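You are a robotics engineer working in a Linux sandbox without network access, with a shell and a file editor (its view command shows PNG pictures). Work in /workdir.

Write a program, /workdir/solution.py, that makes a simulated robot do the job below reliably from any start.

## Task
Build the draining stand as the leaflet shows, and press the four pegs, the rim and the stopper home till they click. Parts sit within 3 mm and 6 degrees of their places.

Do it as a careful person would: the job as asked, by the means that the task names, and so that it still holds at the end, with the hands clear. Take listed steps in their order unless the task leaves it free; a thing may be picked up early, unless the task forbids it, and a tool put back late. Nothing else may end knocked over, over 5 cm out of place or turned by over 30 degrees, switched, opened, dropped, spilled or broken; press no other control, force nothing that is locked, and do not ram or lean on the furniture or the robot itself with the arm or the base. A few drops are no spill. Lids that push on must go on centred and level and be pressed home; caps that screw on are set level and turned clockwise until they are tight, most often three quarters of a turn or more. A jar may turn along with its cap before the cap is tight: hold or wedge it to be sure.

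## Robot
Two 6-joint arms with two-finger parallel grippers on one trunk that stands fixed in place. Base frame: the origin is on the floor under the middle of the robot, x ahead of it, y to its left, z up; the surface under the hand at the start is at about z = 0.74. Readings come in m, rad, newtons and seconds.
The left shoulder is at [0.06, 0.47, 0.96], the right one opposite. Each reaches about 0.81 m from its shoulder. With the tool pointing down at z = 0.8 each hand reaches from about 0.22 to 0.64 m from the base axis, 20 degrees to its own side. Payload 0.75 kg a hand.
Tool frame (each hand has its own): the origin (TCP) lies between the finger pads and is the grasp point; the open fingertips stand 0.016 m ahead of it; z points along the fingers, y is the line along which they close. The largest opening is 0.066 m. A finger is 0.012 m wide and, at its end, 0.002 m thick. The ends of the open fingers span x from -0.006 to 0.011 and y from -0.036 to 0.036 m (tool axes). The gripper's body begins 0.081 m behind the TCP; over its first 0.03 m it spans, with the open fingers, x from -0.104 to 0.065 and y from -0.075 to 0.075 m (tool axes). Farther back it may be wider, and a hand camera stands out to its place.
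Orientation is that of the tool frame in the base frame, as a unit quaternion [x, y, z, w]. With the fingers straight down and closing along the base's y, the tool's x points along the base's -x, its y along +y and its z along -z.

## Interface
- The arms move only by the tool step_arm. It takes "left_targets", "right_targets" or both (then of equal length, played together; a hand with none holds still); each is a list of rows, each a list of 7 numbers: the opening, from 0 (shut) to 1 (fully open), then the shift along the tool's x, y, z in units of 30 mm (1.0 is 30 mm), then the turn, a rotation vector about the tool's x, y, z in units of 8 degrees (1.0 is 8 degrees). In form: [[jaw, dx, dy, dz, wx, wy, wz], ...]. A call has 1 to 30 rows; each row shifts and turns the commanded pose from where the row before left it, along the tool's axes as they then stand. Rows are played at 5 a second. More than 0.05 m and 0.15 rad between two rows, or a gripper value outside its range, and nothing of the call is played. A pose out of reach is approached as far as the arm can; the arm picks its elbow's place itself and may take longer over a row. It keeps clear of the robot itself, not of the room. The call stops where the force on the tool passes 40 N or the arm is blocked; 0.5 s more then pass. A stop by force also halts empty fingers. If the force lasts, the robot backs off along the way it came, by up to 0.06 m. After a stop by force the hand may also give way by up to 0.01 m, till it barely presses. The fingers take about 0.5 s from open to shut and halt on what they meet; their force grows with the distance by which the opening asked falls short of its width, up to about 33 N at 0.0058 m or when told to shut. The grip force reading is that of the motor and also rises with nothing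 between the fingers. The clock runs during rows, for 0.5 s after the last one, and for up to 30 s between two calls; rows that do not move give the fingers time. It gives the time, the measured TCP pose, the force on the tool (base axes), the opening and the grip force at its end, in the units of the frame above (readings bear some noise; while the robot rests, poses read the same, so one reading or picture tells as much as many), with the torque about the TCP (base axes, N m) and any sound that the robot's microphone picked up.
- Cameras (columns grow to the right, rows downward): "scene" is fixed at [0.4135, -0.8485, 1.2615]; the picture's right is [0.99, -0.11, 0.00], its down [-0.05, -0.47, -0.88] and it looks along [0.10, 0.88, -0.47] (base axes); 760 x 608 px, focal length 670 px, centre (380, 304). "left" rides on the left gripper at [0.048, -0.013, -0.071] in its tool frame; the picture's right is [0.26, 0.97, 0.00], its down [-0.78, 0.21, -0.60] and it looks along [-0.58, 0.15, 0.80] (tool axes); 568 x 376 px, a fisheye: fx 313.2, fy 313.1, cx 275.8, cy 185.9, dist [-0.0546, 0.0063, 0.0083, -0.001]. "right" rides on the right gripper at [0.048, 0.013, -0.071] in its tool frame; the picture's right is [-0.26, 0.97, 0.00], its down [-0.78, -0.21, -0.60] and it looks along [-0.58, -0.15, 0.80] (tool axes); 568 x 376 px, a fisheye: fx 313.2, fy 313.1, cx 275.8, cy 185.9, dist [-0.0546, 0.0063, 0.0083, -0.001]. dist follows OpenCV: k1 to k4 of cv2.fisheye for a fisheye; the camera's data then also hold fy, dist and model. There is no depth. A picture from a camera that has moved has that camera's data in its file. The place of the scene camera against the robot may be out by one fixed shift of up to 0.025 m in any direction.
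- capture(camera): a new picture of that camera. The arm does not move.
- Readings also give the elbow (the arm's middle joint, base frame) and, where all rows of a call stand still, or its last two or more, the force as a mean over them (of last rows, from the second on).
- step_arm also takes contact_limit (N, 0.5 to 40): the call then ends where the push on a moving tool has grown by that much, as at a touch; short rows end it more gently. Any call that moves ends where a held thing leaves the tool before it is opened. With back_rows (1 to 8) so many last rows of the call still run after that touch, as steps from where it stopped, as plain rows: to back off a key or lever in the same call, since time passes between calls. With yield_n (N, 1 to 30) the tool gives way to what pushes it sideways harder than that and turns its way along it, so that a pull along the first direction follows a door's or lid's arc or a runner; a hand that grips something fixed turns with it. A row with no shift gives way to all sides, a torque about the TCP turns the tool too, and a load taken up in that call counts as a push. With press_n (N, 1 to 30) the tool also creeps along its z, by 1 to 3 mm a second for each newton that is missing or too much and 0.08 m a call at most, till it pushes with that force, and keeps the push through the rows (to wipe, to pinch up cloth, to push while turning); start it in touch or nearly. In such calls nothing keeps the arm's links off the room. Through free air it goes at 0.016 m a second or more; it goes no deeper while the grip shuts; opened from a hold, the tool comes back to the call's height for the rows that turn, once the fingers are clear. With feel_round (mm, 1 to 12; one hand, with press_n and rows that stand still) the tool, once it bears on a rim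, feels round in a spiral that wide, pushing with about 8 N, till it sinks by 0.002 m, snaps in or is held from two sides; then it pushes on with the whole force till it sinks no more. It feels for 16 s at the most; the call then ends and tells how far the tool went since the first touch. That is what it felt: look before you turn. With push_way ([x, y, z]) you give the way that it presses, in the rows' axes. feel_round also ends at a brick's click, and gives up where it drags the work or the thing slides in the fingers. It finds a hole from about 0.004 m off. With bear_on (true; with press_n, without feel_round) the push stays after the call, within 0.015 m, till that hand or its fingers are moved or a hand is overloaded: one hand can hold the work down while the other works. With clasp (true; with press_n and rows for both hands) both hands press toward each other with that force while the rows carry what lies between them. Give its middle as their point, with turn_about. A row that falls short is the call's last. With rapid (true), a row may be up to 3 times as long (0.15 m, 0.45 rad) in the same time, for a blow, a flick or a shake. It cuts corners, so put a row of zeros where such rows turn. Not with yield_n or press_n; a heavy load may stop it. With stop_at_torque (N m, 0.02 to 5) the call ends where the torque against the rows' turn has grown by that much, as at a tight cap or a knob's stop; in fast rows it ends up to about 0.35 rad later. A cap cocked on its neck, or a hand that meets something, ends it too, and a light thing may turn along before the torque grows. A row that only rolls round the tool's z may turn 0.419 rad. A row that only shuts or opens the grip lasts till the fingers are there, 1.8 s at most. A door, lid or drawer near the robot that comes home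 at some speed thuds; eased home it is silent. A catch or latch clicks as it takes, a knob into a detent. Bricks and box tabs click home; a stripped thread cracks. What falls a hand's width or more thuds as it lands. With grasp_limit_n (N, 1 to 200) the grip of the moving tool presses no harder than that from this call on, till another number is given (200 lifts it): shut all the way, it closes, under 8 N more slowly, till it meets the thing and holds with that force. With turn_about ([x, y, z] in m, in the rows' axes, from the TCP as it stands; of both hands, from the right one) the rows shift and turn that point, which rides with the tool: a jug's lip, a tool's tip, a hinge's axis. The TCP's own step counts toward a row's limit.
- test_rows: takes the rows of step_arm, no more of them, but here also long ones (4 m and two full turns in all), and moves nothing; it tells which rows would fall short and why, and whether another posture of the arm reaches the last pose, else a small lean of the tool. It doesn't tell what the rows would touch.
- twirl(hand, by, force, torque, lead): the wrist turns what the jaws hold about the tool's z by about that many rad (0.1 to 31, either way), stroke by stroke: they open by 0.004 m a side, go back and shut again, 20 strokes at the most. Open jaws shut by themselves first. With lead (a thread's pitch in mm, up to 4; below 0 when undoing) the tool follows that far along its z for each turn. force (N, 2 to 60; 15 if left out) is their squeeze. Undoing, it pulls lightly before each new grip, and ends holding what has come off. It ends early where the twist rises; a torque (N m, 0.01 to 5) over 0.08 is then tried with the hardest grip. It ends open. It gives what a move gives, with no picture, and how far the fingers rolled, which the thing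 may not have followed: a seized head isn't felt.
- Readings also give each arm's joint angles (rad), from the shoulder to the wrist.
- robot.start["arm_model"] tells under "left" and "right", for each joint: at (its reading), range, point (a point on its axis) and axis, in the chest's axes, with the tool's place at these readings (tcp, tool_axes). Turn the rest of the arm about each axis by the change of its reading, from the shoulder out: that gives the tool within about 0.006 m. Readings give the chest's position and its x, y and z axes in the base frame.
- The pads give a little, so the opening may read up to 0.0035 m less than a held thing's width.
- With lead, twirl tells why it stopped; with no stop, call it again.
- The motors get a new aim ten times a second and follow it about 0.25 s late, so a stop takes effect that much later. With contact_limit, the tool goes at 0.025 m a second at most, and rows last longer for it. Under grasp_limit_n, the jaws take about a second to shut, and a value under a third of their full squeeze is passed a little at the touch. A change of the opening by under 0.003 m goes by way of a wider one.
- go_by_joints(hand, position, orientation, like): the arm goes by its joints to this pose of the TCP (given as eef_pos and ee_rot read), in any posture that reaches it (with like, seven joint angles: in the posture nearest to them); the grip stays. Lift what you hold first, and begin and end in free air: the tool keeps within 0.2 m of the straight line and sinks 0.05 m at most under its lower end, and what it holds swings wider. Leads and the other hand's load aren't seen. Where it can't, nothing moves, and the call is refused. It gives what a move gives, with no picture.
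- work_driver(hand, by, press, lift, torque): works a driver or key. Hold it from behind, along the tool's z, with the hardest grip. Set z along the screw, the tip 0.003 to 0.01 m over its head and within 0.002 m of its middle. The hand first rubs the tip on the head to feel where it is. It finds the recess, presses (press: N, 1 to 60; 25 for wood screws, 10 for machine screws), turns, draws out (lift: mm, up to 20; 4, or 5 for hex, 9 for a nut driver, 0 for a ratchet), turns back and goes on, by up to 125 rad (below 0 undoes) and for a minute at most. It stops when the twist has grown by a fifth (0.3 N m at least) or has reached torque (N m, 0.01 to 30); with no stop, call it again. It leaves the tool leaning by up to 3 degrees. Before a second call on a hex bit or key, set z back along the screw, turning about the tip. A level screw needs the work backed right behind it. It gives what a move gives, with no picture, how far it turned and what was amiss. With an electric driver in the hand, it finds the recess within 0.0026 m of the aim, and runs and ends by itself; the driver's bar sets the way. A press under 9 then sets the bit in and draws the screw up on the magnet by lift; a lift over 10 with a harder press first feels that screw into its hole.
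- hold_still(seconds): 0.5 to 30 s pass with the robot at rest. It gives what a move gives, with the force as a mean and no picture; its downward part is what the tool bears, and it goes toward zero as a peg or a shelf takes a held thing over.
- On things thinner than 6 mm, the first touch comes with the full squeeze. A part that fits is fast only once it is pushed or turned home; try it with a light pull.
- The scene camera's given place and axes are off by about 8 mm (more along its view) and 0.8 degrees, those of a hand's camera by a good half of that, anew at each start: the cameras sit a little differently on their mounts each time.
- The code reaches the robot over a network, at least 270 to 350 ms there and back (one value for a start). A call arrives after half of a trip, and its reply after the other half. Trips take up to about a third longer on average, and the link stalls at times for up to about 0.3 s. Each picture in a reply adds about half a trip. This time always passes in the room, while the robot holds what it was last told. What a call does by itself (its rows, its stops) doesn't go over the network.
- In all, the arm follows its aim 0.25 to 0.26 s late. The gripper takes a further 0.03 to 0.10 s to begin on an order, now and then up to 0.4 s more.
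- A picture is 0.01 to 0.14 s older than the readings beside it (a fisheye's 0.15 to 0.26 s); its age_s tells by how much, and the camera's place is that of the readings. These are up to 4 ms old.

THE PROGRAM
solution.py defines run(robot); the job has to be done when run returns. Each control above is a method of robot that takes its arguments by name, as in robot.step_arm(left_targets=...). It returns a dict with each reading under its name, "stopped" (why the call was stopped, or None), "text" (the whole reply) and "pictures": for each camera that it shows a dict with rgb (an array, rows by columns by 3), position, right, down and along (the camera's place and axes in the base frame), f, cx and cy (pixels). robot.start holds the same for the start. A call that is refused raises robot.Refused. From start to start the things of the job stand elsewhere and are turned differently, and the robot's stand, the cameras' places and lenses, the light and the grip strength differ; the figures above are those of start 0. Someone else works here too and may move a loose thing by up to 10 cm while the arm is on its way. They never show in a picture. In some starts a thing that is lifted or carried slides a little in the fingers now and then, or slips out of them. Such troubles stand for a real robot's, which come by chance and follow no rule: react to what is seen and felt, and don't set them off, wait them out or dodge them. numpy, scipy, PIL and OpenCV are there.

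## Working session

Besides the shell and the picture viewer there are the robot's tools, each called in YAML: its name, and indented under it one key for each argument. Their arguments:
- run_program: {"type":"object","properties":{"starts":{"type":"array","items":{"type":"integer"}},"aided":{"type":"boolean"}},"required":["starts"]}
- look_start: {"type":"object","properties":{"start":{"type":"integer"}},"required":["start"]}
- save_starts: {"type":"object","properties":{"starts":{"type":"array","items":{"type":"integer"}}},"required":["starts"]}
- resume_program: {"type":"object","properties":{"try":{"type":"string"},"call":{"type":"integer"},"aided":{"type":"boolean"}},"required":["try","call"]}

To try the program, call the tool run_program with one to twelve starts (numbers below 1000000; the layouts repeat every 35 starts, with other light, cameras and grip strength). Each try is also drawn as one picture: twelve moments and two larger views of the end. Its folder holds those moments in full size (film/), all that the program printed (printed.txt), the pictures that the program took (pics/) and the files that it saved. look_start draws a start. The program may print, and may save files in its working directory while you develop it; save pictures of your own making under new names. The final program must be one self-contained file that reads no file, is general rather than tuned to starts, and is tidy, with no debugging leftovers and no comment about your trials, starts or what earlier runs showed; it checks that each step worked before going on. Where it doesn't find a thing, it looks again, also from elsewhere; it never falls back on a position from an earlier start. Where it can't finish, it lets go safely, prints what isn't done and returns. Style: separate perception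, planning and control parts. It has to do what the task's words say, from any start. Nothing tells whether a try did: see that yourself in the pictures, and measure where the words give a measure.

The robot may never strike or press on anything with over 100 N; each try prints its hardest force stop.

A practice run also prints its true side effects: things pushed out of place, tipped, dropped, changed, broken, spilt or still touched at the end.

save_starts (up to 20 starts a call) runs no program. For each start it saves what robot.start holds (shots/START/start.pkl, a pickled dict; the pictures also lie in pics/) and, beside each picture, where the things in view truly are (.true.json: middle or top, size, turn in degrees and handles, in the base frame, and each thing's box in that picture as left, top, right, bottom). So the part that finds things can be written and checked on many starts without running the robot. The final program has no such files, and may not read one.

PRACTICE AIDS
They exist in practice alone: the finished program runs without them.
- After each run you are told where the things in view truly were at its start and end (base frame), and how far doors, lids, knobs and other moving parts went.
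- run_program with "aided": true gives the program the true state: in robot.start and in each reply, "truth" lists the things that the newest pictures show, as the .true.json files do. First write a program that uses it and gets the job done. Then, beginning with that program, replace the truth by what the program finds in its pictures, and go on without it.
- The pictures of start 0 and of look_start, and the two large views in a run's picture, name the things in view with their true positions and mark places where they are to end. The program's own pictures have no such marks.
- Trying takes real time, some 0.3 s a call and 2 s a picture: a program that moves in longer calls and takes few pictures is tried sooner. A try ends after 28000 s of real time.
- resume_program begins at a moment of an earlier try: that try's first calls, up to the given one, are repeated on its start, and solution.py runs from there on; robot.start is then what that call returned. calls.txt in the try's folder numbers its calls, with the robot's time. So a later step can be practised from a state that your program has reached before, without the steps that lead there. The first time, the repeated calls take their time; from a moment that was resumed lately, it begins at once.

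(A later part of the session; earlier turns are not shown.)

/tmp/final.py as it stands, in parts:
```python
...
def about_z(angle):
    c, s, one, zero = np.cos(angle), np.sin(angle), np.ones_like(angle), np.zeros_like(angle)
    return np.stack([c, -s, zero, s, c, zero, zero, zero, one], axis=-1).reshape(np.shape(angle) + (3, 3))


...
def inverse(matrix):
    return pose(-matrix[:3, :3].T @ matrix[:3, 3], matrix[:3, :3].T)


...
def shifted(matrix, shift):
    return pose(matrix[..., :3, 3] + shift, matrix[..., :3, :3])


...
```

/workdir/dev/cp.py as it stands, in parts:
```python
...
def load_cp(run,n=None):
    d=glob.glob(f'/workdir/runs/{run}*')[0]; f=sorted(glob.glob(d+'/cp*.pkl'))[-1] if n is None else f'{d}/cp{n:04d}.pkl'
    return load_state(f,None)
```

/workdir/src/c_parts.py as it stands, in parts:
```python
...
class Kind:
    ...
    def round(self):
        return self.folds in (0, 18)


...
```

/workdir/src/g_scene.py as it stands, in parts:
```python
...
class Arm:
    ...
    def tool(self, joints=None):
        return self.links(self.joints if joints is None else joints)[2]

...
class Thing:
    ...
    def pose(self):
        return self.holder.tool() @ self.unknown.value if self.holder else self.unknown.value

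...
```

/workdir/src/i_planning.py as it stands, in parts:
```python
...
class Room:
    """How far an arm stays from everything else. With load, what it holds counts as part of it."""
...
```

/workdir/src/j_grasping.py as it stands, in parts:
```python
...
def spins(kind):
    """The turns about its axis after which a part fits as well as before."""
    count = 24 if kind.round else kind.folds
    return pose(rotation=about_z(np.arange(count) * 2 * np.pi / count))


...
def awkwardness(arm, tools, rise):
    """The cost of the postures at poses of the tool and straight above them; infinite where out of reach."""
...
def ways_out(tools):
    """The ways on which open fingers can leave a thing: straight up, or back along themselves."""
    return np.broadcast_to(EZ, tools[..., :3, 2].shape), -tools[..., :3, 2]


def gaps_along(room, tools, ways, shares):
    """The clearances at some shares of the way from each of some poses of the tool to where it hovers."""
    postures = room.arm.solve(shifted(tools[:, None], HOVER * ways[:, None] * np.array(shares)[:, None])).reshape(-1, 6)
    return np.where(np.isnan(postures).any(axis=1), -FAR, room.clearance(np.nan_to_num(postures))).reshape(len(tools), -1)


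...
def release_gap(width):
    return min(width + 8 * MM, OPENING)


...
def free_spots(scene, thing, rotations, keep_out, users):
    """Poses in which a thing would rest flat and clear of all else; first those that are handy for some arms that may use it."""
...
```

```bash
cd /workdir; cat src/i_planning.py; cat src/c_parts.py
```

```text
from h_finding import *  # DEV
# ======================================================================================
# Planning, part 1: room to move, and ways through it.
# ======================================================================================

FAR = 40 * MM               # clearances are not told beyond this
TRAVEL_ROOM = 22 * MM       # kept on the way, save near its ends
TIGHT_ROOM = np.array([14, 14, 22]) * MM        # will do where it spares a long detour
MAX_SPAN = 0.598            # from the shoulder to the wrist

FINGER_POINTS = np.vstack([Hull(hull).surface(spacing * MM) for hull, spacing in zip(finger_hulls(0)[::2], (7, 13, 14))])
BODY_POINTS = {side: np.vstack([Hull(hull).surface(17 * MM) for hull in body_hulls(side)]) for side in (1, -1)}


# The forearm is flat near the wrist: balls at shares of the way to the elbow, and so far to the side along the wrist's axis.
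FOREARM = np.array([(share, side * MM) for share in np.arange(0, 0.95, 0.075) for side in ((-28, 0, 28) if share < 0.4 else (0,))])
ARM_RADIUS = 27 * MM


def gripper_points(arm, gap):
    """Points on the gripper in the tool's frame, and the room that each needs: none at the fingertips."""
    finger = FINGER_POINTS + (0, gap / 2, 0)
    points = np.vstack([finger, finger * (1, -1, 1), BODY_POINTS[arm.side]])
    return points, 7 * MM * ramp(-points[:, 2], 0, 80 * MM)


def arm_body(arm, joints=None):
    """An arm as an obstacle: shapes with their poses."""
    elbow, wrist, tool = arm.links(arm.joints if joints is None else joints)
    line = np.vstack([np.linspace(wrist, elbow, 10), np.linspace(elbow, arm.chain.shoulder, 10)])
    return [(gripper_shape(arm.side, round(arm.gap, 2)), tool), (Shape([], [Beads(line / MM, 48)]), np.eye(4))]


@lru_cache(maxsize=None)
def gripper_shape(side, gap):
    return Shape([], [Hull(hull) for hull in finger_hulls(gap) + body_hulls(side)])


def within_limits(arm, joints):
    """Which postures lie inside the joints' ranges, with the elbow and the wrist still bent."""
    low, high = arm.chain.limits.T + [[0.04], [-0.04]]
    span = np.linalg.norm(arm.chain.links(np.nan_to_num(joints))[1] - arm.chain.shoulder, axis=-1)
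    return np.all((joints > low) & (joints < high), axis=-1) & (joints[..., 4] > 0.2) & (span < MAX_SPAN)


def strain(arm, joints):
    """How awkward postures are: 0 in the middle of the reach, about 1 at its ends."""
    span = np.linalg.norm(arm.chain.links(joints)[1] - arm.chain.shoulder, axis=-1)
    return ramp(span, 0.55, MAX_SPAN) ** 2 + ramp(-joints[..., 4], -0.6, -0.2) ** 2 \
        + ramp(np.abs(joints[..., 5]), 2.4, 3.0) ** 2 + ramp(np.abs(joints[..., 3]), 1.2, 2.4) ** 2 + ramp(joints[..., 4], 1.9, 2.2)


class Room:
    """How far an arm stays from everything else. With load, what it holds counts as part of it."""

    def __init__(self, scene, arm, gap=None, ignore=(), load=True, alone=False):
        self.scene, self.arm, held = scene, arm, scene.held(arm)
        self.points, self.radii = gripper_points(arm, arm.gap if gap is None else gap)
        if held and load:
            skin = carry(held.unknown.value, held.shape.skin)
            self.points, self.radii = np.vstack([self.points, skin]), np.r_[self.radii, np.zeros(len(skin))]
        self.obstacles = scene.bodies(held, *ignore) + scene.surroundings()
        self.partner = [] if alone else arm_body(scene.other(arm))
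        self.floor = TABLE_TOP + 0.125 * scene.searching

    def clearance(self, joints):
        """The clearance at each of many postures."""
        return self.gaps(joints).min(axis=1)

    def gaps(self, joints):
        """The clearances at each of many postures: from the floor and the trunk, from the obstacles, and from the other arm."""
        elbow, wrist, tools = self.arm.links(joints)
        forearms = wrist[:, None] + FOREARM @ np.stack([elbow - wrist, unit(np.cross(elbow - wrist, tools[:, :3, 2]))], axis=1)
        return self.around(tools, np.concatenate([forearms, self.arm.chain.knuckle(joints)[:, None]], axis=1))

    def around(self, tools, balls=None):
        """The same for the gripper at many poses, and for the rest of the arm if its balls are given."""
        points, radii = self.points @ np.swapaxes(tools[:, :3, :3], 1, 2) + tools[:, None, :3, 3], self.radii
        if balls is not None:
            points, radii = np.concatenate([points, balls], axis=1), np.r_[radii, np.full(balls.shape[1], ARM_RADIUS)]
        radii, flat = np.tile(radii, len(tools)), points.reshape(-1, 3)
        gaps = np.full((3, len(flat)), FAR)
        gaps[0] = np.minimum(flat[:, 2] - self.floor, np.maximum(flat[:, 0] - 0.2, flat[:, 2] - 0.88)) - radii
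        for row, bodies in zip(gaps[1:], (self.obstacles, self.partner)):
            for shape, place in bodies:
                middle, half = carry(place, shape.middle), np.abs(place[:3, :3]) @ (shape.high - shape.middle) + FAR + 10 * MM
                near = np.flatnonzero(np.abs(flat[:, 2] - middle[2]) < half[2])
                near = near[(np.abs(flat[near, 1] - middle[1]) < half[1]) & (np.abs(flat[near, 0] - middle[0]) < half[0])]
                if len(near):
                    row[near] = np.minimum(row[near], shape.distance(carry(inverse(place), flat[near])) - radii[near])
        return np.minimum(gaps.reshape(3, len(tools), -1).min(axis=2).T, FAR)


def sweep_length(arm, a, b):
    """About how far the fastest point of the gripper travels between postures."""
    first, second = arm.chain.forward(a), arm.chain.forward(b)
    twist = np.linalg.norm(first[..., :3, :3] - second[..., :3, :3], axis=(-2, -1)) / np.sqrt(2)
    return np.linalg.norm(first[..., :3, 3] - second[..., :3, 3], axis=-1) + 0.11 * twist


def joint_line(arm, a, b, spacing):
    rough = np.linspace(a, b, 9)
    return np.linspace(a, b, int(sweep_length(arm, rough[:-1], rough[1:]).sum() / spacing) + 2)


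def straight_line(arm, start, goal, spacing):
    """The postures along a straight way between two poses of the tool."""
    step = difference(goal, start)
    count = int((norm(step[:3]) + 0.11 * norm(step[3:])) / spacing) + 1
    return arm.solve(np.array([nudged(start, step * t) for t in np.arange(1, count + 1) / count]))


def raised(arm, joints, height, way=EZ):
    """A posture with the tool farther along some way, drawn toward the shoulder if need be; None if there is none."""
    wrist, tool = arm.links(joints)[1:]
    inward = unit((arm.chain.shoulder - wrist) * (1, 1, 0))
    options = arm.solve(shifted(tool, height * way + np.outer(np.arange(0, 0.5, 0.05) * height, inward)))
    fine = within_limits(arm, options) & (np.abs(options - joints).max(axis=1) < 1.2)
    return options[np.argmax(fine)] if fine.any() else None


def hazards(scene, thing, postures):
    """How much harm the fall of a held thing would do at each of some postures: from high up, onto other things or off the table."""
    places = thing.holder.tool(postures) @ thing.unknown.value
    middles = places[:, :3, :3] @ thing.shape.middle + places[:, :3, 3]
    fall = np.maximum((places[:, 2, :3] @ thing.shape.skin[::4].T).min(axis=1) + places[:, 2, 3] - MAT_TOP, 0)
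    below = middles * (1, 1, 0) + (MAT_TOP + 10 * MM) * EZ
    nearest = np.min([shape.bounds.distance(carry(inverse(place), below)) for shape, place in scene.bodies(thing, scene.mat)], axis=0)
    inland = carry(inverse(scene.mat.pose), middles)[:, 0] - TABLE_FRONT
    return 1 + fall / 0.02 + 3 * ramp(-nearest, -0.05, 0) + 20 * ramp(-inland, -0.07 - fall, 0)


def way_costs(scene, arm, ways):
    """The length of each of some ways; with a load, each stretch counts by the harm that a fall would do there."""
    held, lines = scene.held(arm), np.linspace(ways[:, :-1], ways[:, 1:], 7, axis=2)
    lengths = sweep_length(arm, lines[:, :, :-1], lines[:, :, 1:])
    halfway = (lines[:, :, :-1] + lines[:, :, 1:]) / 2
    weights = hazards(scene, held, halfway.reshape(-1, 6)).reshape(lengths.shape) if held else 1
    return np.sum(lengths * weights, axis=(1, 2)) + 0.05 * np.count_nonzero(lengths[:, :, 0], axis=1)


def low_points(room, thing, goal, random, count=150):
    """Free postures beside the straight way of a held thing, in which it is turned as at the start, as at the goal or in between."""
    arm, middle = room.arm, carry(thing.unknown.value, thing.shape.middle)
    shares = random.uniform(0.1, 0.9, (count, 1))
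    turned = arm.tool(arm.joints + np.clip(shares + random.integers(-1, 2, (count, 1)), 0, 1) * (goal - arm.joints))[:, :3, :3]
    points = thing.middle + shares * (carry(arm.tool(goal), middle) - thing.middle) + random.normal((0, 0, 0.015), (0.06, 0.05, 0.02), (count, 3))
    postures = arm.solve(pose(points - turned @ middle, turned))
    postures = postures[within_limits(arm, postures)]
    return postures[room.clearance(postures) > TRAVEL_ROOM] if len(postures) else postures


def ways_to(room, goal):
    """Ways to a posture, each by five postures: up, across by way of some point or straight, and down."""
    arm, start, held, random = room.arm, room.arm.joints, room.scene.held(room.arm), np.random.default_rng(0)
    ups, downs = ([end] + [q for q in (raised(arm, end, h) for h in (0.025, 0.05, 0.1, 0.16)) if q is not None] for end in (start, goal))
    pairs = sorted(itertools.product(range(len(ups)), range(len(downs))), key=sum)
    ways = [(start, ups[i], ups[i], downs[k], goal) for i, k in pairs]
    for attempt in range(60):
        up, down = ups[random.integers(len(ups))], downs[random.integers(len(downs))]
        via = up + random.uniform(0, 1, 6) * (down - up) + random.normal(0, 0.1 + attempt / 150, 6) - (0, 0.35, -0.25, 0, 0, 0)
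        ways += [(start, up, via, down, goal)] * bool(within_limits(arm, via))
    if held:
        ways += [(start, ups[i], via, downs[k], goal) for via in low_points(room, held, goal, random) for i, k in pairs[:6]]
    return np.array(ways)


def route(room, goal):
    """Legs through free air from the arm's posture to another, each as postures and clearances; None if there is no way."""
    arm, ends, ways, legs = room.arm, np.array([room.arm.joints, goal]), ways_to(room, goal), {}
    at_ends = room.gaps(ends)

    def leg(a, b, wanted):
        key = (a.tobytes(), b.tobytes())
        if key not in legs:
            line = joint_line(arm, a, b, 14 * MM)
            away = np.maximum([sweep_length(arm, line, end) - 20 * MM for end in ends], 0)
            legs[key] = line, room.gaps(line), np.min(at_ends[:, None] + 0.25 * away[..., None], axis=0)
        line, gaps, near_ends = legs[key]
        return (line, gaps.min(axis=1)) if np.all(gaps > np.minimum(near_ends, wanted) - 2.5 * MM) else None

    costs = np.outer(way_costs(room.scene, arm, ways), (1, 1.5))
    for number, tight in zip(*np.unravel_index(np.argsort(costs, axis=None), costs.shape)):
        stretches = [(a, b, TIGHT_ROOM if tight else TRAVEL_ROOM) for a, b in zip(ways[number], ways[number, 1:]) if norm(a - b) > 1e-6]
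        if all(leg(*stretch) for stretch in stretches):
            return [leg(*stretch) for stretch in stretches]
    return None


# ======================================================================================
# Planning, part 2: where to look from.
# ======================================================================================


def looking(arm, eye, target):
    """The posture that puts the hand's camera at one point with another in the clear upper part of its picture."""
    along = unit(np.subtract(target, eye))
    right = unit(np.cross(EZ, along))
    camera = pose(eye, np.c_[right, np.cross(along, right), along] @ turn(-EX * 8 * DEG))
    return arm.solve(camera @ inverse(arm.mount.value))


def seen_from(scene, arm, joints, points, own=()):
    """Which of some points the hand's camera would see at a posture; own are the things that they lie on."""
    camera = arm.tool(joints) @ arm.mount.value
    eye = camera[:3, 3]
    shown = arm.lens.open_at(arm.lens.pixels(carry(inverse(camera), points)), 20)
    bodies = scene.bodies(scene.mat, *own) + arm_body(scene.other(arm))
    shown[shown] = ~hidden(bodies, eye, points[shown] + 3 * MM * unit(eye - points[shown]), 0)
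    return shown


def view_worth(scene, arm, joints, points, own, beside):
    """How much a posture's view tells about some points; best from near by, and across the line of sight from beside."""
    way = points.mean(axis=0) - (arm.tool(joints) @ arm.mount.value)[:3, 3]
    worth = seen_from(scene, arm, joints, points, own).mean() ** 1.5 * min(0.15 / norm(way), 1)
    worth *= 1 - 0.5 * ramp(-unit(way)[2], 0.7, 1.0) - 0.5 * ramp(unit(way)[2], -0.3, -0.1)
    for eye in beside:
        worth *= 0.35 + 0.65 * ramp(angle_between(way, points.mean(axis=0) - eye), 0.1, 0.9)
    return worth


def vantage(scene, arm, points, own, beside, keep_off, random, nearest=0.13):
    """A free posture from which the hand's camera sees some points well, with its worth; keep_off are further obstacles."""
    count = 4000
    lean = np.c_[random.normal(0, 0.55, (count, 2)), np.zeros(count)]
    axes = Rotation.from_rotvec(lean).as_matrix() @ about_z(random.uniform(-np.pi, np.pi, count)) @ UPTURNED @ arm.mount.value[:3, :3]
    ways = unit(np.c_[random.uniform(-0.35, 0.35, count), random.uniform(-0.4, 0.05, count), np.ones(count)])
    distances = random.uniform(nearest, 0.34, count)
    sights = np.einsum("nij,nj->ni", axes, ways)
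    joints = arm.solve(pose(points.mean(axis=0) - distances[:, None] * sights, axes) @ inverse(arm.mount.value))
    fine = within_limits(arm, joints) & (sights[:, 2] < -0.2)
    joints, distances = joints[fine], distances[fine]
    effort = 1 + 0.08 * np.abs(joints - arm.joints).max(axis=1) + 0.1 * strain(arm, joints)
    room = Room(scene, arm, OPENING)
    room.obstacles += list(keep_off)
    best, order, tried = (None, 0.0, 0.0), np.argsort(distances * effort), 0
    for batch in np.array_split(order, len(order) // 40 + 1):
        if tried > 45 or not len(batch):
            break
        for k in batch[room.clearance(joints[batch]) > 25 * MM]:
            worth = view_worth(scene, arm, joints[k], points, own, beside)
            tried += 1
            if worth / effort[k] > best[2]:
                best = (joints[k], worth, worth / effort[k])
    return best[:2]
from b_shapes import *  # DEV
# ======================================================================================
# The kit and the gripper, in millimetres.
# ======================================================================================


def slab(half_x, half_y, low, high, colour, spacing=3.1, x=0, y=0, outline=(OUTLINE, 1.0), crease=0.6):
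    profile = [(-3, low), (0, low), (0, high), (-3, high)]
    return Sweep(rectangle(half_x, half_y, spacing, 0, x, y), profile, colour, {2: crease} if crease else None, outline)


def mat_shape(half_x=158.8, half_y=398.0, thickness=12.0):
    return Shape([slab(half_x, half_y, -thickness, 0, BLUE, 6.3, crease=0)], [Block(half_x, half_y, -thickness, 0)])


def hoop_holder_shape(half_x=50.0, half_y=105.0, wall=30.0, height=22.0):
    middles = (wall / 2 - half_x, half_x - wall / 2)
    return Shape([slab(wall / 2, half_y, 0, height, WOOD, 3.3, x) for x in middles],
                 [Block(wall / 2, half_y, 0, height, x) for x in middles] + [Block(half_x, half_y, 0, 4)])


def peg_holder_shape(half_x=25.0, half_y=95.0, height=22.0):
    return Shape([slab(half_x, half_y, 0, height, WOOD, 3.3)], [Block(half_x, half_y, 0, height)])


def base_shape(half_x=145.0, half_y=100.0, corner=13.0, wall=17.0, undercut=3.1, floor=6.5,
               row_x=-33.9, rail_y=36.7, bar_y=-62.0, stud=3.7, stud_top=19.6,
               cup_x=103.9, cup_y=44.8, cup=32.6, cup_bore=28.6, cup_top=19.4,
               spout_x=103.8, spout_y=-54.7, spout_bore=4.0, spout_top=19.3):
    studs = [(row_x + end, y) for end in (-92, 92) for y in (rail_y - 35, rail_y + 35, bar_y)] + [(cup_x, cup_y)]
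    side = [(-5, 0), (-undercut, 0), (0, wall - 2), (-1, wall), (-4, wall)]
    drawing = [Sweep(rectangle(half_x, half_y, 3.1, corner), side, WHITE),
               Sweep(circle(60, cup_x, cup_y), [(cup, floor), (cup, cup_top), (cup_bore, cup_top), (cup_bore, floor)],
                     WHITE, {1: 0.4, 2: 0.4}, None),
               Holes([(spout_x, spout_y, spout_top)], EZ, spout_bore, WHITE, count=24)]
    drawing += [Sweep(circle(10, x, y), [(stud, floor), (stud, stud_top), (0, stud_top)], WHITE, {1: 0.3}, None) for x, y in studs]
    solids = [Block(half_x - 4, half_y - 4, 0, floor), Tube(cup_bore, cup, 0, cup_top, cup_x, cup_y),
              Tube(0, 7, 0, spout_top - 1, spout_x, spout_y)]
    solids += [Block(2, half_y - 5, 3, wall - 0.5, side * (half_x - 2.5)) for side in (1, -1)]
    solids += [Block(half_x - 5, 2, 3, wall - 0.5, 0, side * (half_y - 2.5)) for side in (1, -1)]
    return Shape(drawing, solids + [Tube(0, 4, 0, stud_top, x, y) for x, y in studs])


def drilled_shape(half_y, height, holes, hole, end_hole, sunk, colour):
    mouths = Holes([(x, 0, height - sunk) for x in (*holes, -92, 92)], EZ, [hole] * len(holes) + [end_hole] * 2, colour)
    return Shape([slab(102, half_y, 0, height, colour, 2.6), mouths], [Block(102, half_y, 0, height)])


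RAIL_HOLES = (-70, -42, -14, 14, 42, 70)
BAR_HOLES = (-66, -22, 22, 66)


def rail_shape(half_y=11.0, height=18.0, hole=4.36, end_hole=4.33, sunk=1.0):
    return drilled_shape(half_y, height, RAIL_HOLES, hole, end_hole, sunk, WOOD)


def bar_shape(half_y=14.0, height=20.0, hole=6.32, end_hole=4.35, sunk=0.7):
    return drilled_shape(half_y, height, BAR_HOLES, hole, end_hole, sunk, BROWN)


def hoop_shape(half=35.0, wire=4.0, top=90.0):
    spring = top - wire - half
    leg, angle = np.linspace(3, spring, 20), np.linspace(0, np.pi, 42)[1:-1]
    line = np.vstack([np.c_[0 * leg - half, 0 * leg, leg], np.c_[-half * np.cos(angle), 0 * angle, spring + half * np.sin(angle)],
                      np.c_[0 * leg + half, 0 * leg, leg[::-1]]])
    feet = [Sweep(circle(10, x), [(0, 0), (wire - 1, 0), (wire, 1)], GREEN) for x in (-half, half)]
    return Shape([Wire(line, wire, GREEN)] + feet, [Beads(line, wire)])


def peg_shape(shaft=6.0, cap=6.9, cap_low=85.0, cap_high=96.5, tip=3.9, length=100.0, point=4.5):
    return Shape([Sweep(circle(16), [(0, 0), (point, 0), (shaft, 2), (shaft, cap_low)], WOOD),
                  Sweep(circle(20), [(shaft, cap_low), (cap, cap_low), (cap, cap_high), (tip, length), (0, length)], GREEN)],
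                 [Tube(0, shaft, 0, length - 2), Tube(0, cap, cap_low, cap_high), Tube(0, tip, 0, length)])


def grid_shape(radius=24.5, ring=20.0, hub=8.8, bore=4.5, height=7.8):
    return Shape([Sweep(circle(56), [(ring, 0), (radius, 0), (radius, height), (ring, height)], GREEN, {2: 0.5}),
                  Sweep(circle(40), [(radius, height), (ring, height), (ring, 0)], GREEN, {1: 0.6}, None),
                  Sweep(circle(20), [(hub, 0), (hub, height), (bore, height), (bore, 0)], GREEN, {1: 0.5, 2: 1.0}, None)],
                 [Tube(0, radius, 0, height - 0.5)])


def sleeve_shape(radius=28.5, bore=25.5, height=85.0, first_row=20.5, row_pitch=11.0, spot=2.0):
    bearings = [(k + row / 2) * 2 * np.pi / 18 for row in range(5) for k in range(18)]
    axes = np.c_[np.cos(bearings), np.sin(bearings), np.zeros(90)]
    centres = radius * axes + np.outer(np.repeat(first_row + row_pitch * np.arange(5), 18), EZ)
    wall = [(bore, 1), (bore, 0), (radius, 0), (radius, height), (bore, height), (bore, height - 1)]
    return Shape([Sweep(circle(64), wall, STEEL, {1: 0.5, 2: 0.5, 3: 1.0, 4: 1.0}, (SEAM, 0.25)),
                  Holes(centres, axes, spot, STEEL, SPOT, 0.7, 4)], [Tube(bore, radius, 0, height)])


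def rim_shape(flange=28.8, spigot=25.0, bore=22.0, shoulder=7.3, height=15.4):
    profile = [(bore, 1), (bore, 0), (spigot, 0), (spigot, shoulder), (flange, shoulder), (flange, height), (bore, height), (bore, 1)]
    return Shape([Sweep(circle(56), profile, GREEN, {5: 0.6}, (OUTLINE, 1.0)),
                  Sweep(circle(48), [(flange, height), (bore, height), (bore, 0)], GREEN, {1: 0.7}, None)],
                 [Tube(bore, spigot, 0, height), Tube(bore, flange, shoulder, height)])


def stopper_shape(radius=12.0, top=9.6, height=20.0, shoulder=17.6, bore=7.3):
    return Shape([Sweep(circle(36), [(bore, 0), (radius, 0), (radius, shoulder), (top, height), (0, height)], BLACK),
                  Holes([(0, 0, 0)], -EZ, bore, BLACK, weight=0.7)], [Tube(0, radius, 0, shoulder), Tube(0, top, 0, height)])


UPRIGHT, ON_SIDE, UPTURNED = about_x(0), about_x(np.pi / 2), about_x(np.pi)


@dataclass
class Hold:
    """A place to grip a thing: a point on it, the width there, and how far past it the fingertips go.

    The fingers close along the y of the hold's axes. They come down its z, or lean about its y.
    From a shallow hold they sink on a little, as far as what lies under the thing lets them.
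    To a skewed hold they come turned by the skew, and the thing turns to their pads as they shut.
    """
    point: tuple
    width: float
    depth: float
    cost: float = 0.0
    axes: np.ndarray = field(default_factory=UPRIGHT.copy)
    skew: np.ndarray = field(default_factory=UPRIGHT.copy)

    @property
    def shallow(self):
        return self.depth < 2

    def yielding(self):
        """The motion of the thing, in its own frame, as the fingers shut."""
        point = pose(np.array(self.point) * MM, self.axes)
        return point @ pose(rotation=self.skew) @ inverse(point)


@dataclass(eq=False)
class Kind:
    """A kind of thing. folds: how often it looks the same in a turn about z (0: round)."""
    name: str
    shape: Shape
    colour: int
    folds: int
    rests: tuple = (UPRIGHT,)           # how it may lie on a level surface, the handiest way first
    holds: tuple = ()
    fallen_holds: tuple = ()            # further ones, for when it does not stand upright
    entry: float = 0.0                  # mm from where it first meets its seat to where it is home
    clicks: bool = False
    feet: tuple = ((0, 0, 0),)          # the points that have to meet the seat
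    drop: float = 0.0                   # mm above its seat at which the fingers have no more room and let go
    topples: float = 0.0                # a tilt from which it falls upright, if it cannot be turned back otherwise

    @property
    def round(self):
        return self.folds in (0, 18)


def bar_kind(name, shape, colour):
    """A bar is gripped across, best in its middle; by its top alone where it lies close to the mat's edge."""
    width, height = 2 * shape.high[1] / MM, shape.high[2] / MM
    holds = (*(Hold((x, 0, height / 2 + 1), width, 5, abs(x) / 25) for x in (0, -14, 14, -28, 28, -42, 42)),
             *(Hold((x, 0, height - 1.5), width, 2.5, 1.2 + abs(x) / 20) for x in (0, -14, 14)))
    fallen = tuple(Hold((x, -side * (width / 2 - 4), height / 2), height, 3, abs(x) / 25, about_x(side * np.pi / 2))
                   for x in (0, -28, 28) for side in (1, -1))
    return Kind(name, shape, colour, 2, (UPRIGHT, ON_SIDE), holds, fallen, 14, feet=((-92, 0, 0), (92, 0, 0)), topples=40 * DEG)


def hoop_kind():
    """A hoop is gripped at its top; a fallen one by a leg, or else anywhere round its wire."""
    holds = tuple(Hold((0, 0, 86), 8, 7, abs(roll) / 70, about_x(roll * DEG)) for roll in (0, -18, 18, -32, 32))
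    leg = about_y(np.pi / 2)
    stations = (((35, 0, 50), leg, 1.0), ((35, 0, 22), leg, 1.6), ((24.7, 0, 75.7), about_y(np.pi / 4), 1.6), ((0, 0, 86), UPRIGHT, 1.6))
    fallen = (*(Hold(point, 8, 1.5, cost, axes @ about_x(k * np.pi / 4)) for point, axes, cost in stations for k in range(8)),
              *(Hold((35, 0, 50), 8, -1.5, 1.1, leg @ about_x(side * np.pi / 2)) for side in (1, -1)))
    return Kind("hoop", hoop_shape(), GREEN, 2, (ON_SIDE,), holds, fallen, 17.5, feet=((-35, 0, 0), (35, 0, 0)))


MAT = Kind("mat", mat_shape(), BLUE, 2)
HOOP_HOLDER = Kind("hoop holder", hoop_holder_shape(), WOOD, 2)
PEG_HOLDER = Kind("peg holder", peg_holder_shape(), WOOD, 2)
BASE = Kind("base", base_shape(), WHITE, 1)
RAIL, BAR, HOOP = bar_kind("rail", rail_shape(), WOOD), bar_kind("peg bar", bar_shape(), BROWN), hoop_kind()
PEG = Kind("peg", peg_shape(), WOOD, 0, (ON_SIDE,), (Hold((0, 0, 91), 13.8, 4), Hold((0, 0, 74), 12, 4, 0.2)),
           (Hold((0, 0, 74), 12, 0.5, 0.6), *(Hold((0, 0, z), 12, 3, 1.0) for z in (55, 35, 15))), 16, True)
GRID = Kind("grid", grid_shape(), GREEN, 0, holds=(Hold((0, 0, 4.8), 49, 2.5), Hold((0, 0, 7.3), 49, 2.5, 0.3)), entry=14, drop=11.5)
SLEEVE = Kind("sleeve", sleeve_shape(), STEEL, 18, (UPRIGHT, ON_SIDE), (Hold((0, 0, 72), 57, 6), Hold((0, 0, 52), 57, 6, 0.3)),
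              (Hold((0, 0, 13), 57, 6, 0.1), Hold((0, 0, 33), 57, 6, 0.3)), 14)
RIM = Kind("rim", rim_shape(), GREEN, 0, (UPRIGHT, UPTURNED), (Hold((0, 0, 12), 57.6, 3),),
           (Hold((0, 0, 11), 57.6, 1), Hold((0, 0, 9.5), 57.6, 1, 0.2)), 7.5, True, topples=72 * DEG)
STOPPER = Kind("stopper", stopper_shape(), BLACK, 0, (UPRIGHT, ON_SIDE, UPTURNED), (Hold((0, 0, 12), 24, 4),), entry=14, clicks=True)

CARRIERS = (BASE, HOOP_HOLDER, PEG_HOLDER)

WALL_HOLDS = [Hold((x, y, 12.5), 4, 3.5, axes=about_z(facing)) for x, y, facing in
              ((0, -97.5, 0), (0, 97.5, 0), (-143, 0, np.pi / 2), (143, 0, np.pi / 2))]

# In the mat's frame: the room that the leaflet on its easel may take up, the wall, the side table and the table's front edge.
EASEL = Shape([], [Block(150, 215, -12, 70, 365), Block(130, 215, -12, 290, 385)])
SURROUNDINGS = (EASEL, Shape([], [Block(900, 100, -12, 900, 0, 702)]), Shape([], [Block(500, 200, -12, 130, 350, -785)]))
TABLE_FRONT = -0.18

# How the kit is laid out: roughly where the mat lies, the base and the holders on the mat, the hoops and pegs in their holders.
MAT_PLACE = pose((0.48, 0.05, 0.752))
BASE_PLACE = flat_pose(0.0457, 0, 0, -np.pi / 2)
HOOP_HOLDER_PLACE, PEG_HOLDER_PLACE = pose((0.0707, 0.2798, 0)), pose((0.1057, -0.2797, 0))
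HOOP_SLOTS = [pose((0, (36 * k - 90) * MM, 4 * MM)) for k in range(6)]
PEG_SLOTS = [pose((0, (67.5 - 45 * k) * MM, 4 * MM)) for k in range(4)]

# Where the parts belong, in the frame of the base.
FLOOR, ROW_X, RAIL_Y, BAR_Y, CUP, SPOUT = 6.8, -34.1, 36.8, -61.8, (103.9, 44.8), (103.8, -54.7)


def seat(x, y, z, yaw=0.0):
    return flat_pose(x * MM, y * MM, z * MM, yaw)


RAIL_SEATS = [seat(ROW_X, RAIL_Y + side, FLOOR) for side in (35, -35)]
HOOP_SEATS = [seat(ROW_X + x, RAIL_Y, FLOOR + 0.7, np.pi / 2) for x in RAIL_HOLES[::-1]]
GRID_SEAT = SLEEVE_SEAT = seat(*CUP, FLOOR)
RIM_SEAT = seat(*CUP, FLOOR + 77.5)
STOPPER_SEAT = seat(*SPOUT, FLOOR)
BAR_SEAT = seat(ROW_X, BAR_Y, FLOOR)
PEG_SEATS = [seat(ROW_X + x, BAR_Y, FLOOR + 3.9) for x in BAR_HOLES]

TABLE_TOP = 0.74
MAT_TOP = TABLE_TOP + 0.012

OPENING = 0.066
FINGER_END = 15.6 * MM
PINCH = np.array([4, 0, 11]) * MM       # the middle of the fingertips' pads in the tool's frame


def corners(half_x, half_y, low, high, x=0, y=0):
    return np.array(list(itertools.product((x - half_x, x + half_x), (y - half_y, y + half_y), (low, high))), float)


def finger_hulls(gap):
    """Both fingers as the corners of convex pieces, in the tool's frame."""
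    middle = [(x, y, -35) for x in (-19.2, 19.1) for y in (5, 24)]
    wedge = [(x, y, 15.6) for x in (-1, 8.9) for y in (0, 2)] + middle
    angle = np.arange(12) * np.pi / 6
    bulge = [(x, y, z) for x, z in (*zip(15 + 13.5 * np.cos(angle), -51.5 + 13.5 * np.sin(angle)), (23.1, -44)) for y in (7, 26.2)]
    root = middle + [(x, y, -85) for x in (-30, 20) for y in (7, 26.2)]
    return [(np.array(piece) * MM + (0, gap / 2, 0)) * (1, side, 1) for piece in (wedge, bulge, root) for side in (1, -1)]


def body_hulls(side):
    """The slide, the housing, the motor and the hand's camera; side is 1 for the left hand."""
    camera = [(x, (y - 14) * side, z) for x, z in ((65, -80), (52, -69), (54, -93), (24, -84), (24, -90)) for y in (-10, 10)]
    return [corners(*box) * MM for box in ((24, 72, -111, -81), (29, 24, -140, -83, -75), (32, 32, -200, -111))] + [np.array(camera) * MM]


class FingerEdges:
    """The outlines of the open fingers as their own camera sees them."""

    def edges(self, eye):
        lines = (((8.87, 2.1, 15.6), (19.1, 24, -35), 14, (0, 1, 1)), ((8.87, 0.07, 15.6), (-1, 0.07, 15.6), 5, (0, -1, 1)),
                 ((-1, 0.07, 15.6), (-19, 5, -35), 14, (0, -1, 0)))
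        pieces = []
        for (a, b, count, outward), side in itertools.product(lines, (1, -1)):
            mirror, way = np.array([1, side, 1]), np.subtract(b, a)
            points = (a + np.linspace(0.1, 0.85, count)[:, None] * way) * MM + (0, OPENING / 2, 0)
            pieces.append(Edges.of(points * mirror, unit(way) * mirror, -unit(outward) * mirror, BLACK, OUTLINE))
        return pieces


FINGERS = Shape([FingerEdges()], [Block(1, 1, -200, -199)])
```

```bash
cd /workdir; cat dev/cp.py dev/jobs.py dev/ed.py; grep -n -i "hoop cannot be put\|SETBACK" runs/024_start180/say.txt | cut -c1-200 | tail -30
```

```text
from live import *
def load_cp(run,n=None):
    d=glob.glob(f'/workdir/runs/{run}*')[0]; f=sorted(glob.glob(d+'/cp*.pkl'))[-1] if n is None else f'{d}/cp{n:04d}.pkl'
    return load_state(f,None)
from live import *
def drops(B,p=0.6,kinds=None,which=(0,1,2),most=9):
    inject(B,p,kinds)
    if not B.stretches: B.persist(B.take_stock,attempts=2)
    try:
        skip=set()
        for _ in range(26):
            step=next((st for k in which for st in B.stretches[k] if not st.done and st not in skip and all(c.done for c in st.carriers)),None)
            if step is None: break
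            hook('checkpoint',B,step.part)
            if not B.persist(B.mount,step,attempts=most):
                hook('checkpoint',B,step.part); hook('say','GIVEN UP'); print('GIVEN UP',step.part.kind.name); skip.add(step)
                B.persist(B.finish,attempts=2)
                B.scene.things=[t for t in B.scene.things if t.found]
    finally: B.persist(B.finish,attempts=2)
def late(B): drops(B,0.8,None,(1,2))
def early(B): drops(B,0.7,[HOOP],(0,))
def mixed(B): (early if int(abs(B.scene.left.joints[0])*1e4)%3==0 else late)(B)
def tell(B,words=('sleeve',)):
    R=B.crew.hands[B.scene.left].robot
    for t in R.capture(camera='scene').get('truth') or []:
        if any(w in t['name'] for w in words): print({k:v for k,v in t.items() if k!='box'})
def rimtest(B):
    tell(B); B.scene.sleeve.turn_over(); B.scene.sleeve.toppled=True; B.stretches[1].pop(); drops(B,0,[],(1,)); tell(B)
def sub(f,a,b,n=1):
    f='/workdir/src/'+f+('' if f.endswith('.py') else '.py'); s=open(f).read(); assert a in s,(f,a); assert n!=1 or s.count(a)==1,(f,a,s.count(a)); open(f,'w').write(s.replace(a,b))
def between(f,a,b,new):
    f='/workdir/src/'+f+('' if f.endswith('.py') else '.py'); s=open(f).read(); i=s.index(a); k=s.index(b,i+1) if b else len(s); open(f,'w').write(s[:i]+new+s[k:])
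113:165 SETBACK the hoop cannot be put down as it is held
114:165 SETBACK the hoop cannot be put down as it is held
115:165 SETBACK the hoop cannot be put down as it is held
116:165 SETBACK the hoop cannot be put down as it is held
119:165 SETBACK the hoop cannot be put down as it is held
120:165 SETBACK the hoop cannot be put down as it is held
122:165 SETBACK the hoop cannot be put down as it is held
123:165 SETBACK the hoop cannot be put down as it is held
124:165 SETBACK the hoop cannot be put down as it is held
125:165 SETBACK the hoop cannot be put down as it is held
126:165 SETBACK the hoop cannot be put down as it is held
127:165 SETBACK the hoop cannot be put down as it is held
128:165 SETBACK the hoop cannot be put down as it is held
129:165 SETBACK the hoop cannot be put down as it is held
130:165 SETBACK the hoop cannot be put down as it is held
133:165 SETBACK the hoop cannot be put down as it is held
134:165 SETBACK the hoop cannot be put down as it is held
136:165 SETBACK the hoop cannot be put down as it is held
137:165 SETBACK the hoop cannot be put down as it is held
138:165 SETBACK the hoop cannot be put down as it is held
139:165 SETBACK the hoop cannot be put down as it is held
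140:165 SETBACK the hoop cannot be put down as it is held
141:165 SETBACK the hoop cannot be put down as it is held
142:165 SETBACK the hoop cannot be put down as it is held
143:165 SETBACK the hoop cannot be put down as it is held
144:165 SETBACK the hoop cannot be put down as it is held
147:165 SETBACK the hoop cannot be put down as it is held
148:165 SETBACK the hoop cannot be put down as it is held
149:165 SETBACK the hoop cannot be put down as it is held
150:165 SETBACK the hoop cannot be put down as it is held
```

```bash
cd /workdir; sed -n 80,122p runs/024_start180/say.txt | cut -c1-200; ls runs/024_start180 | head -40; cat dev/t7.py | head -40; cat dev/live.py
```

```text
164 SETBACK the hoop cannot be put down as it is held
165 SETBACK the hoop cannot be put down as it is held
165 SETBACK the hoop cannot be put down as it is held
165 SETBACK the hoop cannot be put down as it is held
165 SETBACK the hoop cannot be put down as it is held
165 SETBACK the hoop cannot be put down as it is held
165 SETBACK the hoop cannot be put down as it is held
165 SETBACK the hoop cannot be put down as it is held
165 SETBACK the hoop cannot be put down as it is held
165 == checkpoint hoop real 812 cpu 119
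165 GIVEN UP
165 SETBACK the hoop cannot be put down as it is held
165 SETBACK the hoop cannot be put down as it is held
165 == checkpoint hoop real 831 cpu 128
165 SETBACK the hoop cannot be put down as it is held
165 SETBACK the hoop cannot be put down as it is held
165 SETBACK the hoop cannot be put down as it is held
165 SETBACK the hoop cannot be put down as it is held
165 SETBACK the hoop cannot be put down as it is held
165 SETBACK the hoop cannot be put down as it is held
165 SETBACK the hoop cannot be put down as it is held
165 SETBACK the hoop cannot be put down as it is held
165 SETBACK the hoop cannot be put down as it is held
165 == checkpoint hoop real 880 cpu 166
165 GIVEN UP
165 SETBACK the hoop cannot be put down as it is held
165 SETBACK the hoop cannot be put down as it is held
165 == checkpoint hoop real 912 cpu 175
165 SETBACK the hoop cannot be put down as it is held
165 SETBACK the hoop cannot be put down as it is held
165 SETBACK the hoop cannot be put down as it is held
165 SETBACK the hoop cannot be put down as it is held
165 SETBACK the hoop cannot be put down as it is held
165 SETBACK the hoop cannot be put down as it is held
165 SETBACK the hoop cannot be put down as it is held
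165 SETBACK the hoop cannot be put down as it is held
165 SETBACK the hoop cannot be put down as it is held
165 == checkpoint hoop real 1012 cpu 213
165 GIVEN UP
165 SETBACK the hoop cannot be put down as it is held
165 SETBACK the hoop cannot be put down as it is held
165 == checkpoint hoop real 1024 cpu 222
165 SETBACK the hoop cannot be put down as it is held
calls.txt
cp0034.pkl
cp0081.pkl
cp0103.pkl
cp0153.pkl
cp0156.pkl
cp0165.pkl
film
film.png
log.pkl
obs.pkl
ov
pics
printed.txt
say.txt
solution.py
trail.txt
"""plans a whole build offline from a stored scene, with things teleported"""
from live import *
class FakeHandler:
    def __init__(s,S,out): s.S,s.out=S,out
    def put_aside(s,t,g,pl): s.out.append(f'<{t.kind.name[:5]} {g.arm.name[0]}{g.cost:.1f} to {pl[0,3]*1e3:.0f},{pl[1,3]*1e3:.0f}>'); t.expect(pl,scatter(1e-4,1e-4))
    def take(s,t,g): s.out.append(f'{t.kind.name[:3]} {g.arm.name[0]}{g.cost:.1f}')
    def haul(s,leg):
        S=s.S; g=haul_grasp(S,leg); s.out.append(f'[{leg[0]*1e3:.0f},{leg[1]*1e3:.0f} '+(f'{g.arm.name[0]}{g.cost:.1f}]' if g else 'NONE]')); S.shake(S.stand(),0*np.eye(6),pose(leg))
def plan_all(S,name):
    B=Builder.__new__(Builder); B.scene=S; B.stretches=leaflet(S); t0=time.time(); out=[]; B.handler=FakeHandler(S,out)
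    for a in S.arms: a.joints=a.solve(pose((0.27, 0.46 * a.side, 1.02), DOWNWARD))
    for stretch in B.stretches:
        try: B.bring_base(stretch,0)
        except Setback as e: out.append(f'FAIL({e})')
        for st in stretch:
            try: B.fetch(st)
            except Setback as e: out.append(f'FAIL({st.part.kind.name})')
            st.part.expect(st.place,scatter(1e-4,1e-4)); st.part.rests_on=S.base
    print(name[4:],f'{time.time()-t0:.0f}s',' '.join(out),flush=True)
if __name__=='__main__':
  for s in sys.argv[1:]: plan_all(load_state(f'/tmp/S_{s}.pkl',None),s)
"""development wrapper: logs replies, draws overlays, keeps checkpoints; RESUME names a checkpoint file"""
import os; os.environ['OMP_NUM_THREADS']=os.environ['OPENBLAS_NUM_THREADS']='1'
from vis import *
import rec,traceback,io
KINDS={k.name:k for k in (MAT,HOOP_HOLDER,PEG_HOLDER,BASE,RAIL,BAR,HOOP,PEG,GRID,SLEEVE,RIM,STOPPER)}
class P(pickle.Pickler):
    def persistent_id(s,o):
        if isinstance(o,Kind): return 'k'+o.name
        if isinstance(o,Shape): return next(('s'+k.name for k in KINDS.values() if k.shape is o),None)
        if isinstance(o,(rec.Rec,rec.Replay)): return 'robot'
        if isinstance(o,Blobs): return 'none'
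def load_state(fn,robot):
    class U(pickle.Unpickler):
        def persistent_load(s,i): return robot if i=='robot' else None if i=='none' else KINDS[i[1:]] if i[0]=='k' else KINDS[i[1:]].shape
    return U(open(fn,'rb')).load()
def go(robot,resume=None,base=0,job=None,out='.',save=True):
    R=robot if isinstance(robot,rec.Replay) else rec.Rec(robot); say=open(out+'/say.txt','w',buffering=1); os.makedirs(out+'/ov',exist_ok=True); t0=time.time(); c0=time.process_time(); obs=open(out+'/obs.pkl','wb')
    def on(name,*a):
        n=R.n+base
        if name=='say': print(n,a[0],file=say)
        elif name=='observed' and B.stretches:
            S,v=a; fits=v.fits
            if not hasattr(v,'n'): v.n=n-(1 if R.last==[v.arm.name,S.other(v.arm).name] else 0)
            cv2.imwrite(f'{out}/ov/{v.n:04d}{v.arm.name[0]}.jpg',draw(v.picture,fits,1.5,f'{v.n} {v.arm.name}'),[1,85])
            pickle.dump(dict(n=v.n-base,arm=v.arm.name,cam=v.picture.pose,blocked=np.packbits(v.picture.blocked),things=[(t.kind.name,t.found,t.pose,t.holder and t.holder.name,t.rests_on is S.base,f.agreement if f else None,f.found if f else 0,f.share if f else 0) for t in S.things for f in [fits.get(t)]]),obs); obs.flush()
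            last[v.arm.name]=fits
        elif name=='checkpoint':
            print(n,'== checkpoint',a[1].kind.name if a[1] else '',f'real {time.time()-t0:.0f} cpu {time.process_time()-c0:.0f}',file=say)
            if save: P(open(f'{out}/cp{n:04d}.pkl','wb')).dump(a[0])
        elif name=='held':
            b,t,seen=a; f=last[t.holder.name].get(t); print(n,f'   held {f.agreement if f else -1:.2f} gap {t.holder.gap*1e3:.1f}',file=say)
        elif name=='report':
            b,st,tag=a; e=st.errors(); arm=st.part.holder; ag=' '.join(f'{k[0]}{f[st.part].agreement:.2f}' for k,f in last.items() if f.get(st.part)) if tag[:4] in('over','left') else ''
            print(n,f'   {tag}: miss {e[0]*1e3:.2f} h {e[1]*1e3:.1f} tilt {e[2]/DEG:.1f} {ag}',(f'F {np.array(b.hands[arm].reply[arm.name+"_contact_force"])} gap {arm.gap*1e3:.1f}' if arm else ''),file=say)
        elif name=='found': print(n,'   found',a[1].kind.name,round(a[2],2),a[1].middle*1e3,f'T{angle_between(a[1].pose[:3,2],EZ)/DEG:.0f}',file=say)
        elif name=='tracked': trail.write(f'{n} tracked {a[1].kind.name} {a[2]:.0f} {a[3]:.2f}\n')
        elif name=='trail': trail.write(f'{n} {a[0].arm.name} odd {a[1]:.1f} {a[2]*1e3}\n')
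    last={}; trail=open(out+'/trail.txt','w',buffering=1)
    HOOKS[:]=[on]
    B=load_state(resume,R) if resume else Builder(R)
    try: (job or Builder.work)(B)
    except rec.End: pass
    except Exception: print(traceback.format_exc()[-1500:],file=say); print('CRASH',R.n+base,traceback.format_exc()[-200:])
    on('checkpoint',B,None)
    return B
Scene.searching=False; Thing.toppled=False
def inject(B,p,kinds=None,seed=None,later=0.1):
    """practice only: opens the fingers somewhere on a carry"""
    rnd=np.random.default_rng(seed or int(abs(B.scene.left.joints[0])*1e4)); play,travel=Hand.play,Hand.travel; state={'on':False}; count={}
    def travel2(s,goal,gap=None):
        t=s.scene.held(s.arm)
        if t and norm(s.arm.tool(goal)[:3,3]-s.arm.tool()[:3,3])>0.06 and (kinds is None or t.kind in kinds):
            count[t]=count.get(t,0)+1; state['on']=rnd.random()<(p if count[t]==1 else later if count[t]<4 else 0)
        travel(s,goal,gap)
    def play2(s,aims,jaws):
        if not state['on']: return play(s,aims,jaws)
        state['on']=False; k=int(rnd.uniform(.05,.85)*(len(aims)-3)); j=min((s.width+.012)/OPENING,1)
        hook('say',f'INJECT drop of {s.scene.held(s.arm).kind.name} at row {k}/{len(aims)}')
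        play(s,list(aims[:k+2])+[aims[k+1]]*3,[0]*k+[j]*5); play(s,[s.aim]*2,[0,0])
    Hand.play,Hand.travel=play2,travel2
```

```bash
cd /workdir; sed -n 45,80p runs/024_start180/say.txt | cut -c1-200; cat > dev/t18.py <<'E'
from cp import *
B=load_cp('024_start180',165); S=B.scene
for t in S.things: print(t.kind.name,t.found,np.round(t.middle*1e3),t.holder and t.holder.name, np.round(t.pose[:3,2],2))
t=[t for t in S.things if t.holder][0]; arm=t.holder
print(np.round(t.unknown.value,3)); print(np.round(arm.tool(),3)); print(np.round(t.pose,3))
E
cd dev; python t18.py | cut -c1-200
```

```text
97    settle [ 0.2  -0.82  2.58 -0.08 -0.82  2.51]
97    aligned: miss 0.84 h 19.6 tilt 0.1  F [ 2.3 -2.7 -3.1] gap 21.3
98    pecked: miss 0.77 h 8.3 tilt 0.3  F [ 0.8 -0.6  0.3] gap 21.3
99    press 3: miss 0.58 h 0.5 tilt 0.3  F [ 7.3 -5.9 13.5] gap 21.3
103    left True False rel [-33.67   2.48   7.21]: miss 0.89 h 0.6 tilt 0.5 l0.90 r0.97 
103 == checkpoint hoop real 463 cpu 48
103  grip hoop left cost 1.5 (0, 0, 86) lean 27 gap 25
107    settle [ 1.55 -1.09  0.68]
108    settle [ 0.02 -0.35  0.98]
109    gripped 7.3 of 8
111    held 0.94 gap 7.3
112 INJECT drop of hoop at row 4/13
114 SETBACK the hoop slipped out of the fingers
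128    found hoop 0.77 [637.73   0.83 755.83] T108
128  grip hoop left cost 1.5 (0, 0, 86) lean 27 gap 25
132    settle [-0.74 -0.61 -2.79]
133    settle [ 0.24  0.68 -1.28]
134    gripped 6.9 of 8
136    held 0.94 gap 6.9
137 INJECT drop of hoop at row 5/17
139 SETBACK the hoop slipped out of the fingers
153    found hoop 0.76 [691.87  49.99 771.59] T121
153  direct None staged inf
153 SETBACK no hand can get at the hoop
153  direct None staged inf
153 SETBACK no hand can get at the hoop
153 == checkpoint hoop real 631 cpu 69
153 GIVEN UP
156 == checkpoint hoop real 646 cpu 69
156  direct None staged inf
156  grip hoop right cost 3.3 (35, 0, 22) lean 43 gap 25
160    settle [0.69 0.99 0.92]
162    gripped 6.4 of 8
164    MOVED hoop [-5.71 -6.99  4.57  6.17 -0.06 13.81] 26 0.54 -> 52 0.70
164    held 0.70 gap 6.4
164 SETBACK the hoop cannot be put down as it is held
base True [481.  25. 762.] None [0. 0. 1.]
mat True [480.  18. 746.] None [-0.  0.  1.]
hoop holder True [547. 299. 763.] None [-0.  0.  1.]
peg holder True [ 590. -260.  763.] None [-0.  0.  1.]
peg bar True [432. 467. 749.] None [ 0.   -0.01  1.  ]
sleeve True [ 508. -288.  794.] None [ 0. -0.  1.]
rim True [ 351. -269.  760.] None [0. 0. 1.]
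grid True [ 408. -365.  755.] None [0. 0. 1.]
stopper True [ 598. -395.  750.] None [-0.  0.  1.]
rail True [483.  59. 769.] None [-0.  0.  1.]
rail True [552.  61. 769.] None [-0.  0.  1.]
hoop True [625.   4. 824.] right [ 0.95  0.05 -0.32]
hoop True [692.  50. 772.] None [-0.18  0.83 -0.52]
hoop True [547. 282. 800.] None [0. 0. 1.]
hoop True [546. 317. 800.] None [0. 0. 1.]
hoop True [546. 353. 800.] None [ 0. -0.  1.]
hoop True [545. 389. 800.] None [0. 0. 1.]
peg True [ 589. -192.  806.] None [0. 0. 1.]
peg True [ 589. -237.  806.] None [-0.    0.01  1.  ]
peg True [ 590. -282.  806.] None [-0.    0.01  1.  ]
peg True [ 591. -327.  806.] None [-0.  0.  1.]
[[-0.16 -0.87 -0.47  0.01]
 [ 0.96 -0.01 -0.29  0.04]
 [ 0.24 -0.49  0.83 -0.01]
 [ 0.    0.    0.    1.  ]]
[[-0.72 -0.32  0.62  0.61]
 [-0.16  0.94  0.29 -0.03]
 [-0.68  0.11 -0.73  0.83]
 [ 0.    0.    0.    1.  ]]
[[-0.04  0.32  0.95  0.58]
 [ 1.   -0.02  0.05  0.  ]
 [ 0.04  0.95 -0.32  0.84]
 [ 0.    0.    0.    1.  ]]
```

```bash
cd /workdir; cat > dev/t18.py <<'E'
from cp import *
B=load_cp('024_start180',165); S=B.scene
t=[t for t in S.things if t.holder][0]; arm=t.holder
yaws = about_z(np.arange(0, 360, 45) * DEG)
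for way in (*t.kind.rests, t.pose[:3,:3]):
    sp=list(itertools.islice(free_spots(S,t,yaws@way,(),[arm]),0,600,3)); print(len(sp))
    ok=0;best=[]
    for place in sp:
        options=shifted(place,0.004*EZ)@spins(t.kind); tools=options@inverse(t.unknown.value)
        c=awkwardness(arm,tools,.035)
        if np.isfinite(c).any():
            ok+=1
            room=Room(S,arm,release_gap(arm.gap),load=False,alone=True)
            g0=gaps_along(room,tools[np.isfinite(c)],ways_out(tools[np.isfinite(c)])[0],(0,.3,1)).min()
            room.obstacles.append((t.shape,options[0]))
            g1=[gaps_along(room,tools[np.isfinite(c)],w,(0,.15,.3,.47,.65,.82,1)).min() for w in ways_out(tools[np.isfinite(c)])]
            best.append(np.round(np.r_[g0,g1]*1e3,1))
    print(ok,best[:6])
E
cd dev; python t18.py | cut -c1-300
```

```text
157
29 [array([-8.9, -8.9, -9. ]), array([-8.7, -8.7, -8.7]), array([-12.6, -12.6, -12.6]), array([-75.4, -75.4, -76.7]), array([-12.6, -12.6, -12.6]), array([-12.6, -12.6, -12.6])]
159
39 [array([ 7.3, -2.8, -2.8]), array([-30.3, -30.3, -41.1]), array([-38.2, -38.2, -44.3]), array([13.3, -2.8, -2.8]), array([-30.3, -30.3, -41.1]), array([-61. , -61. , -61.5])]
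```

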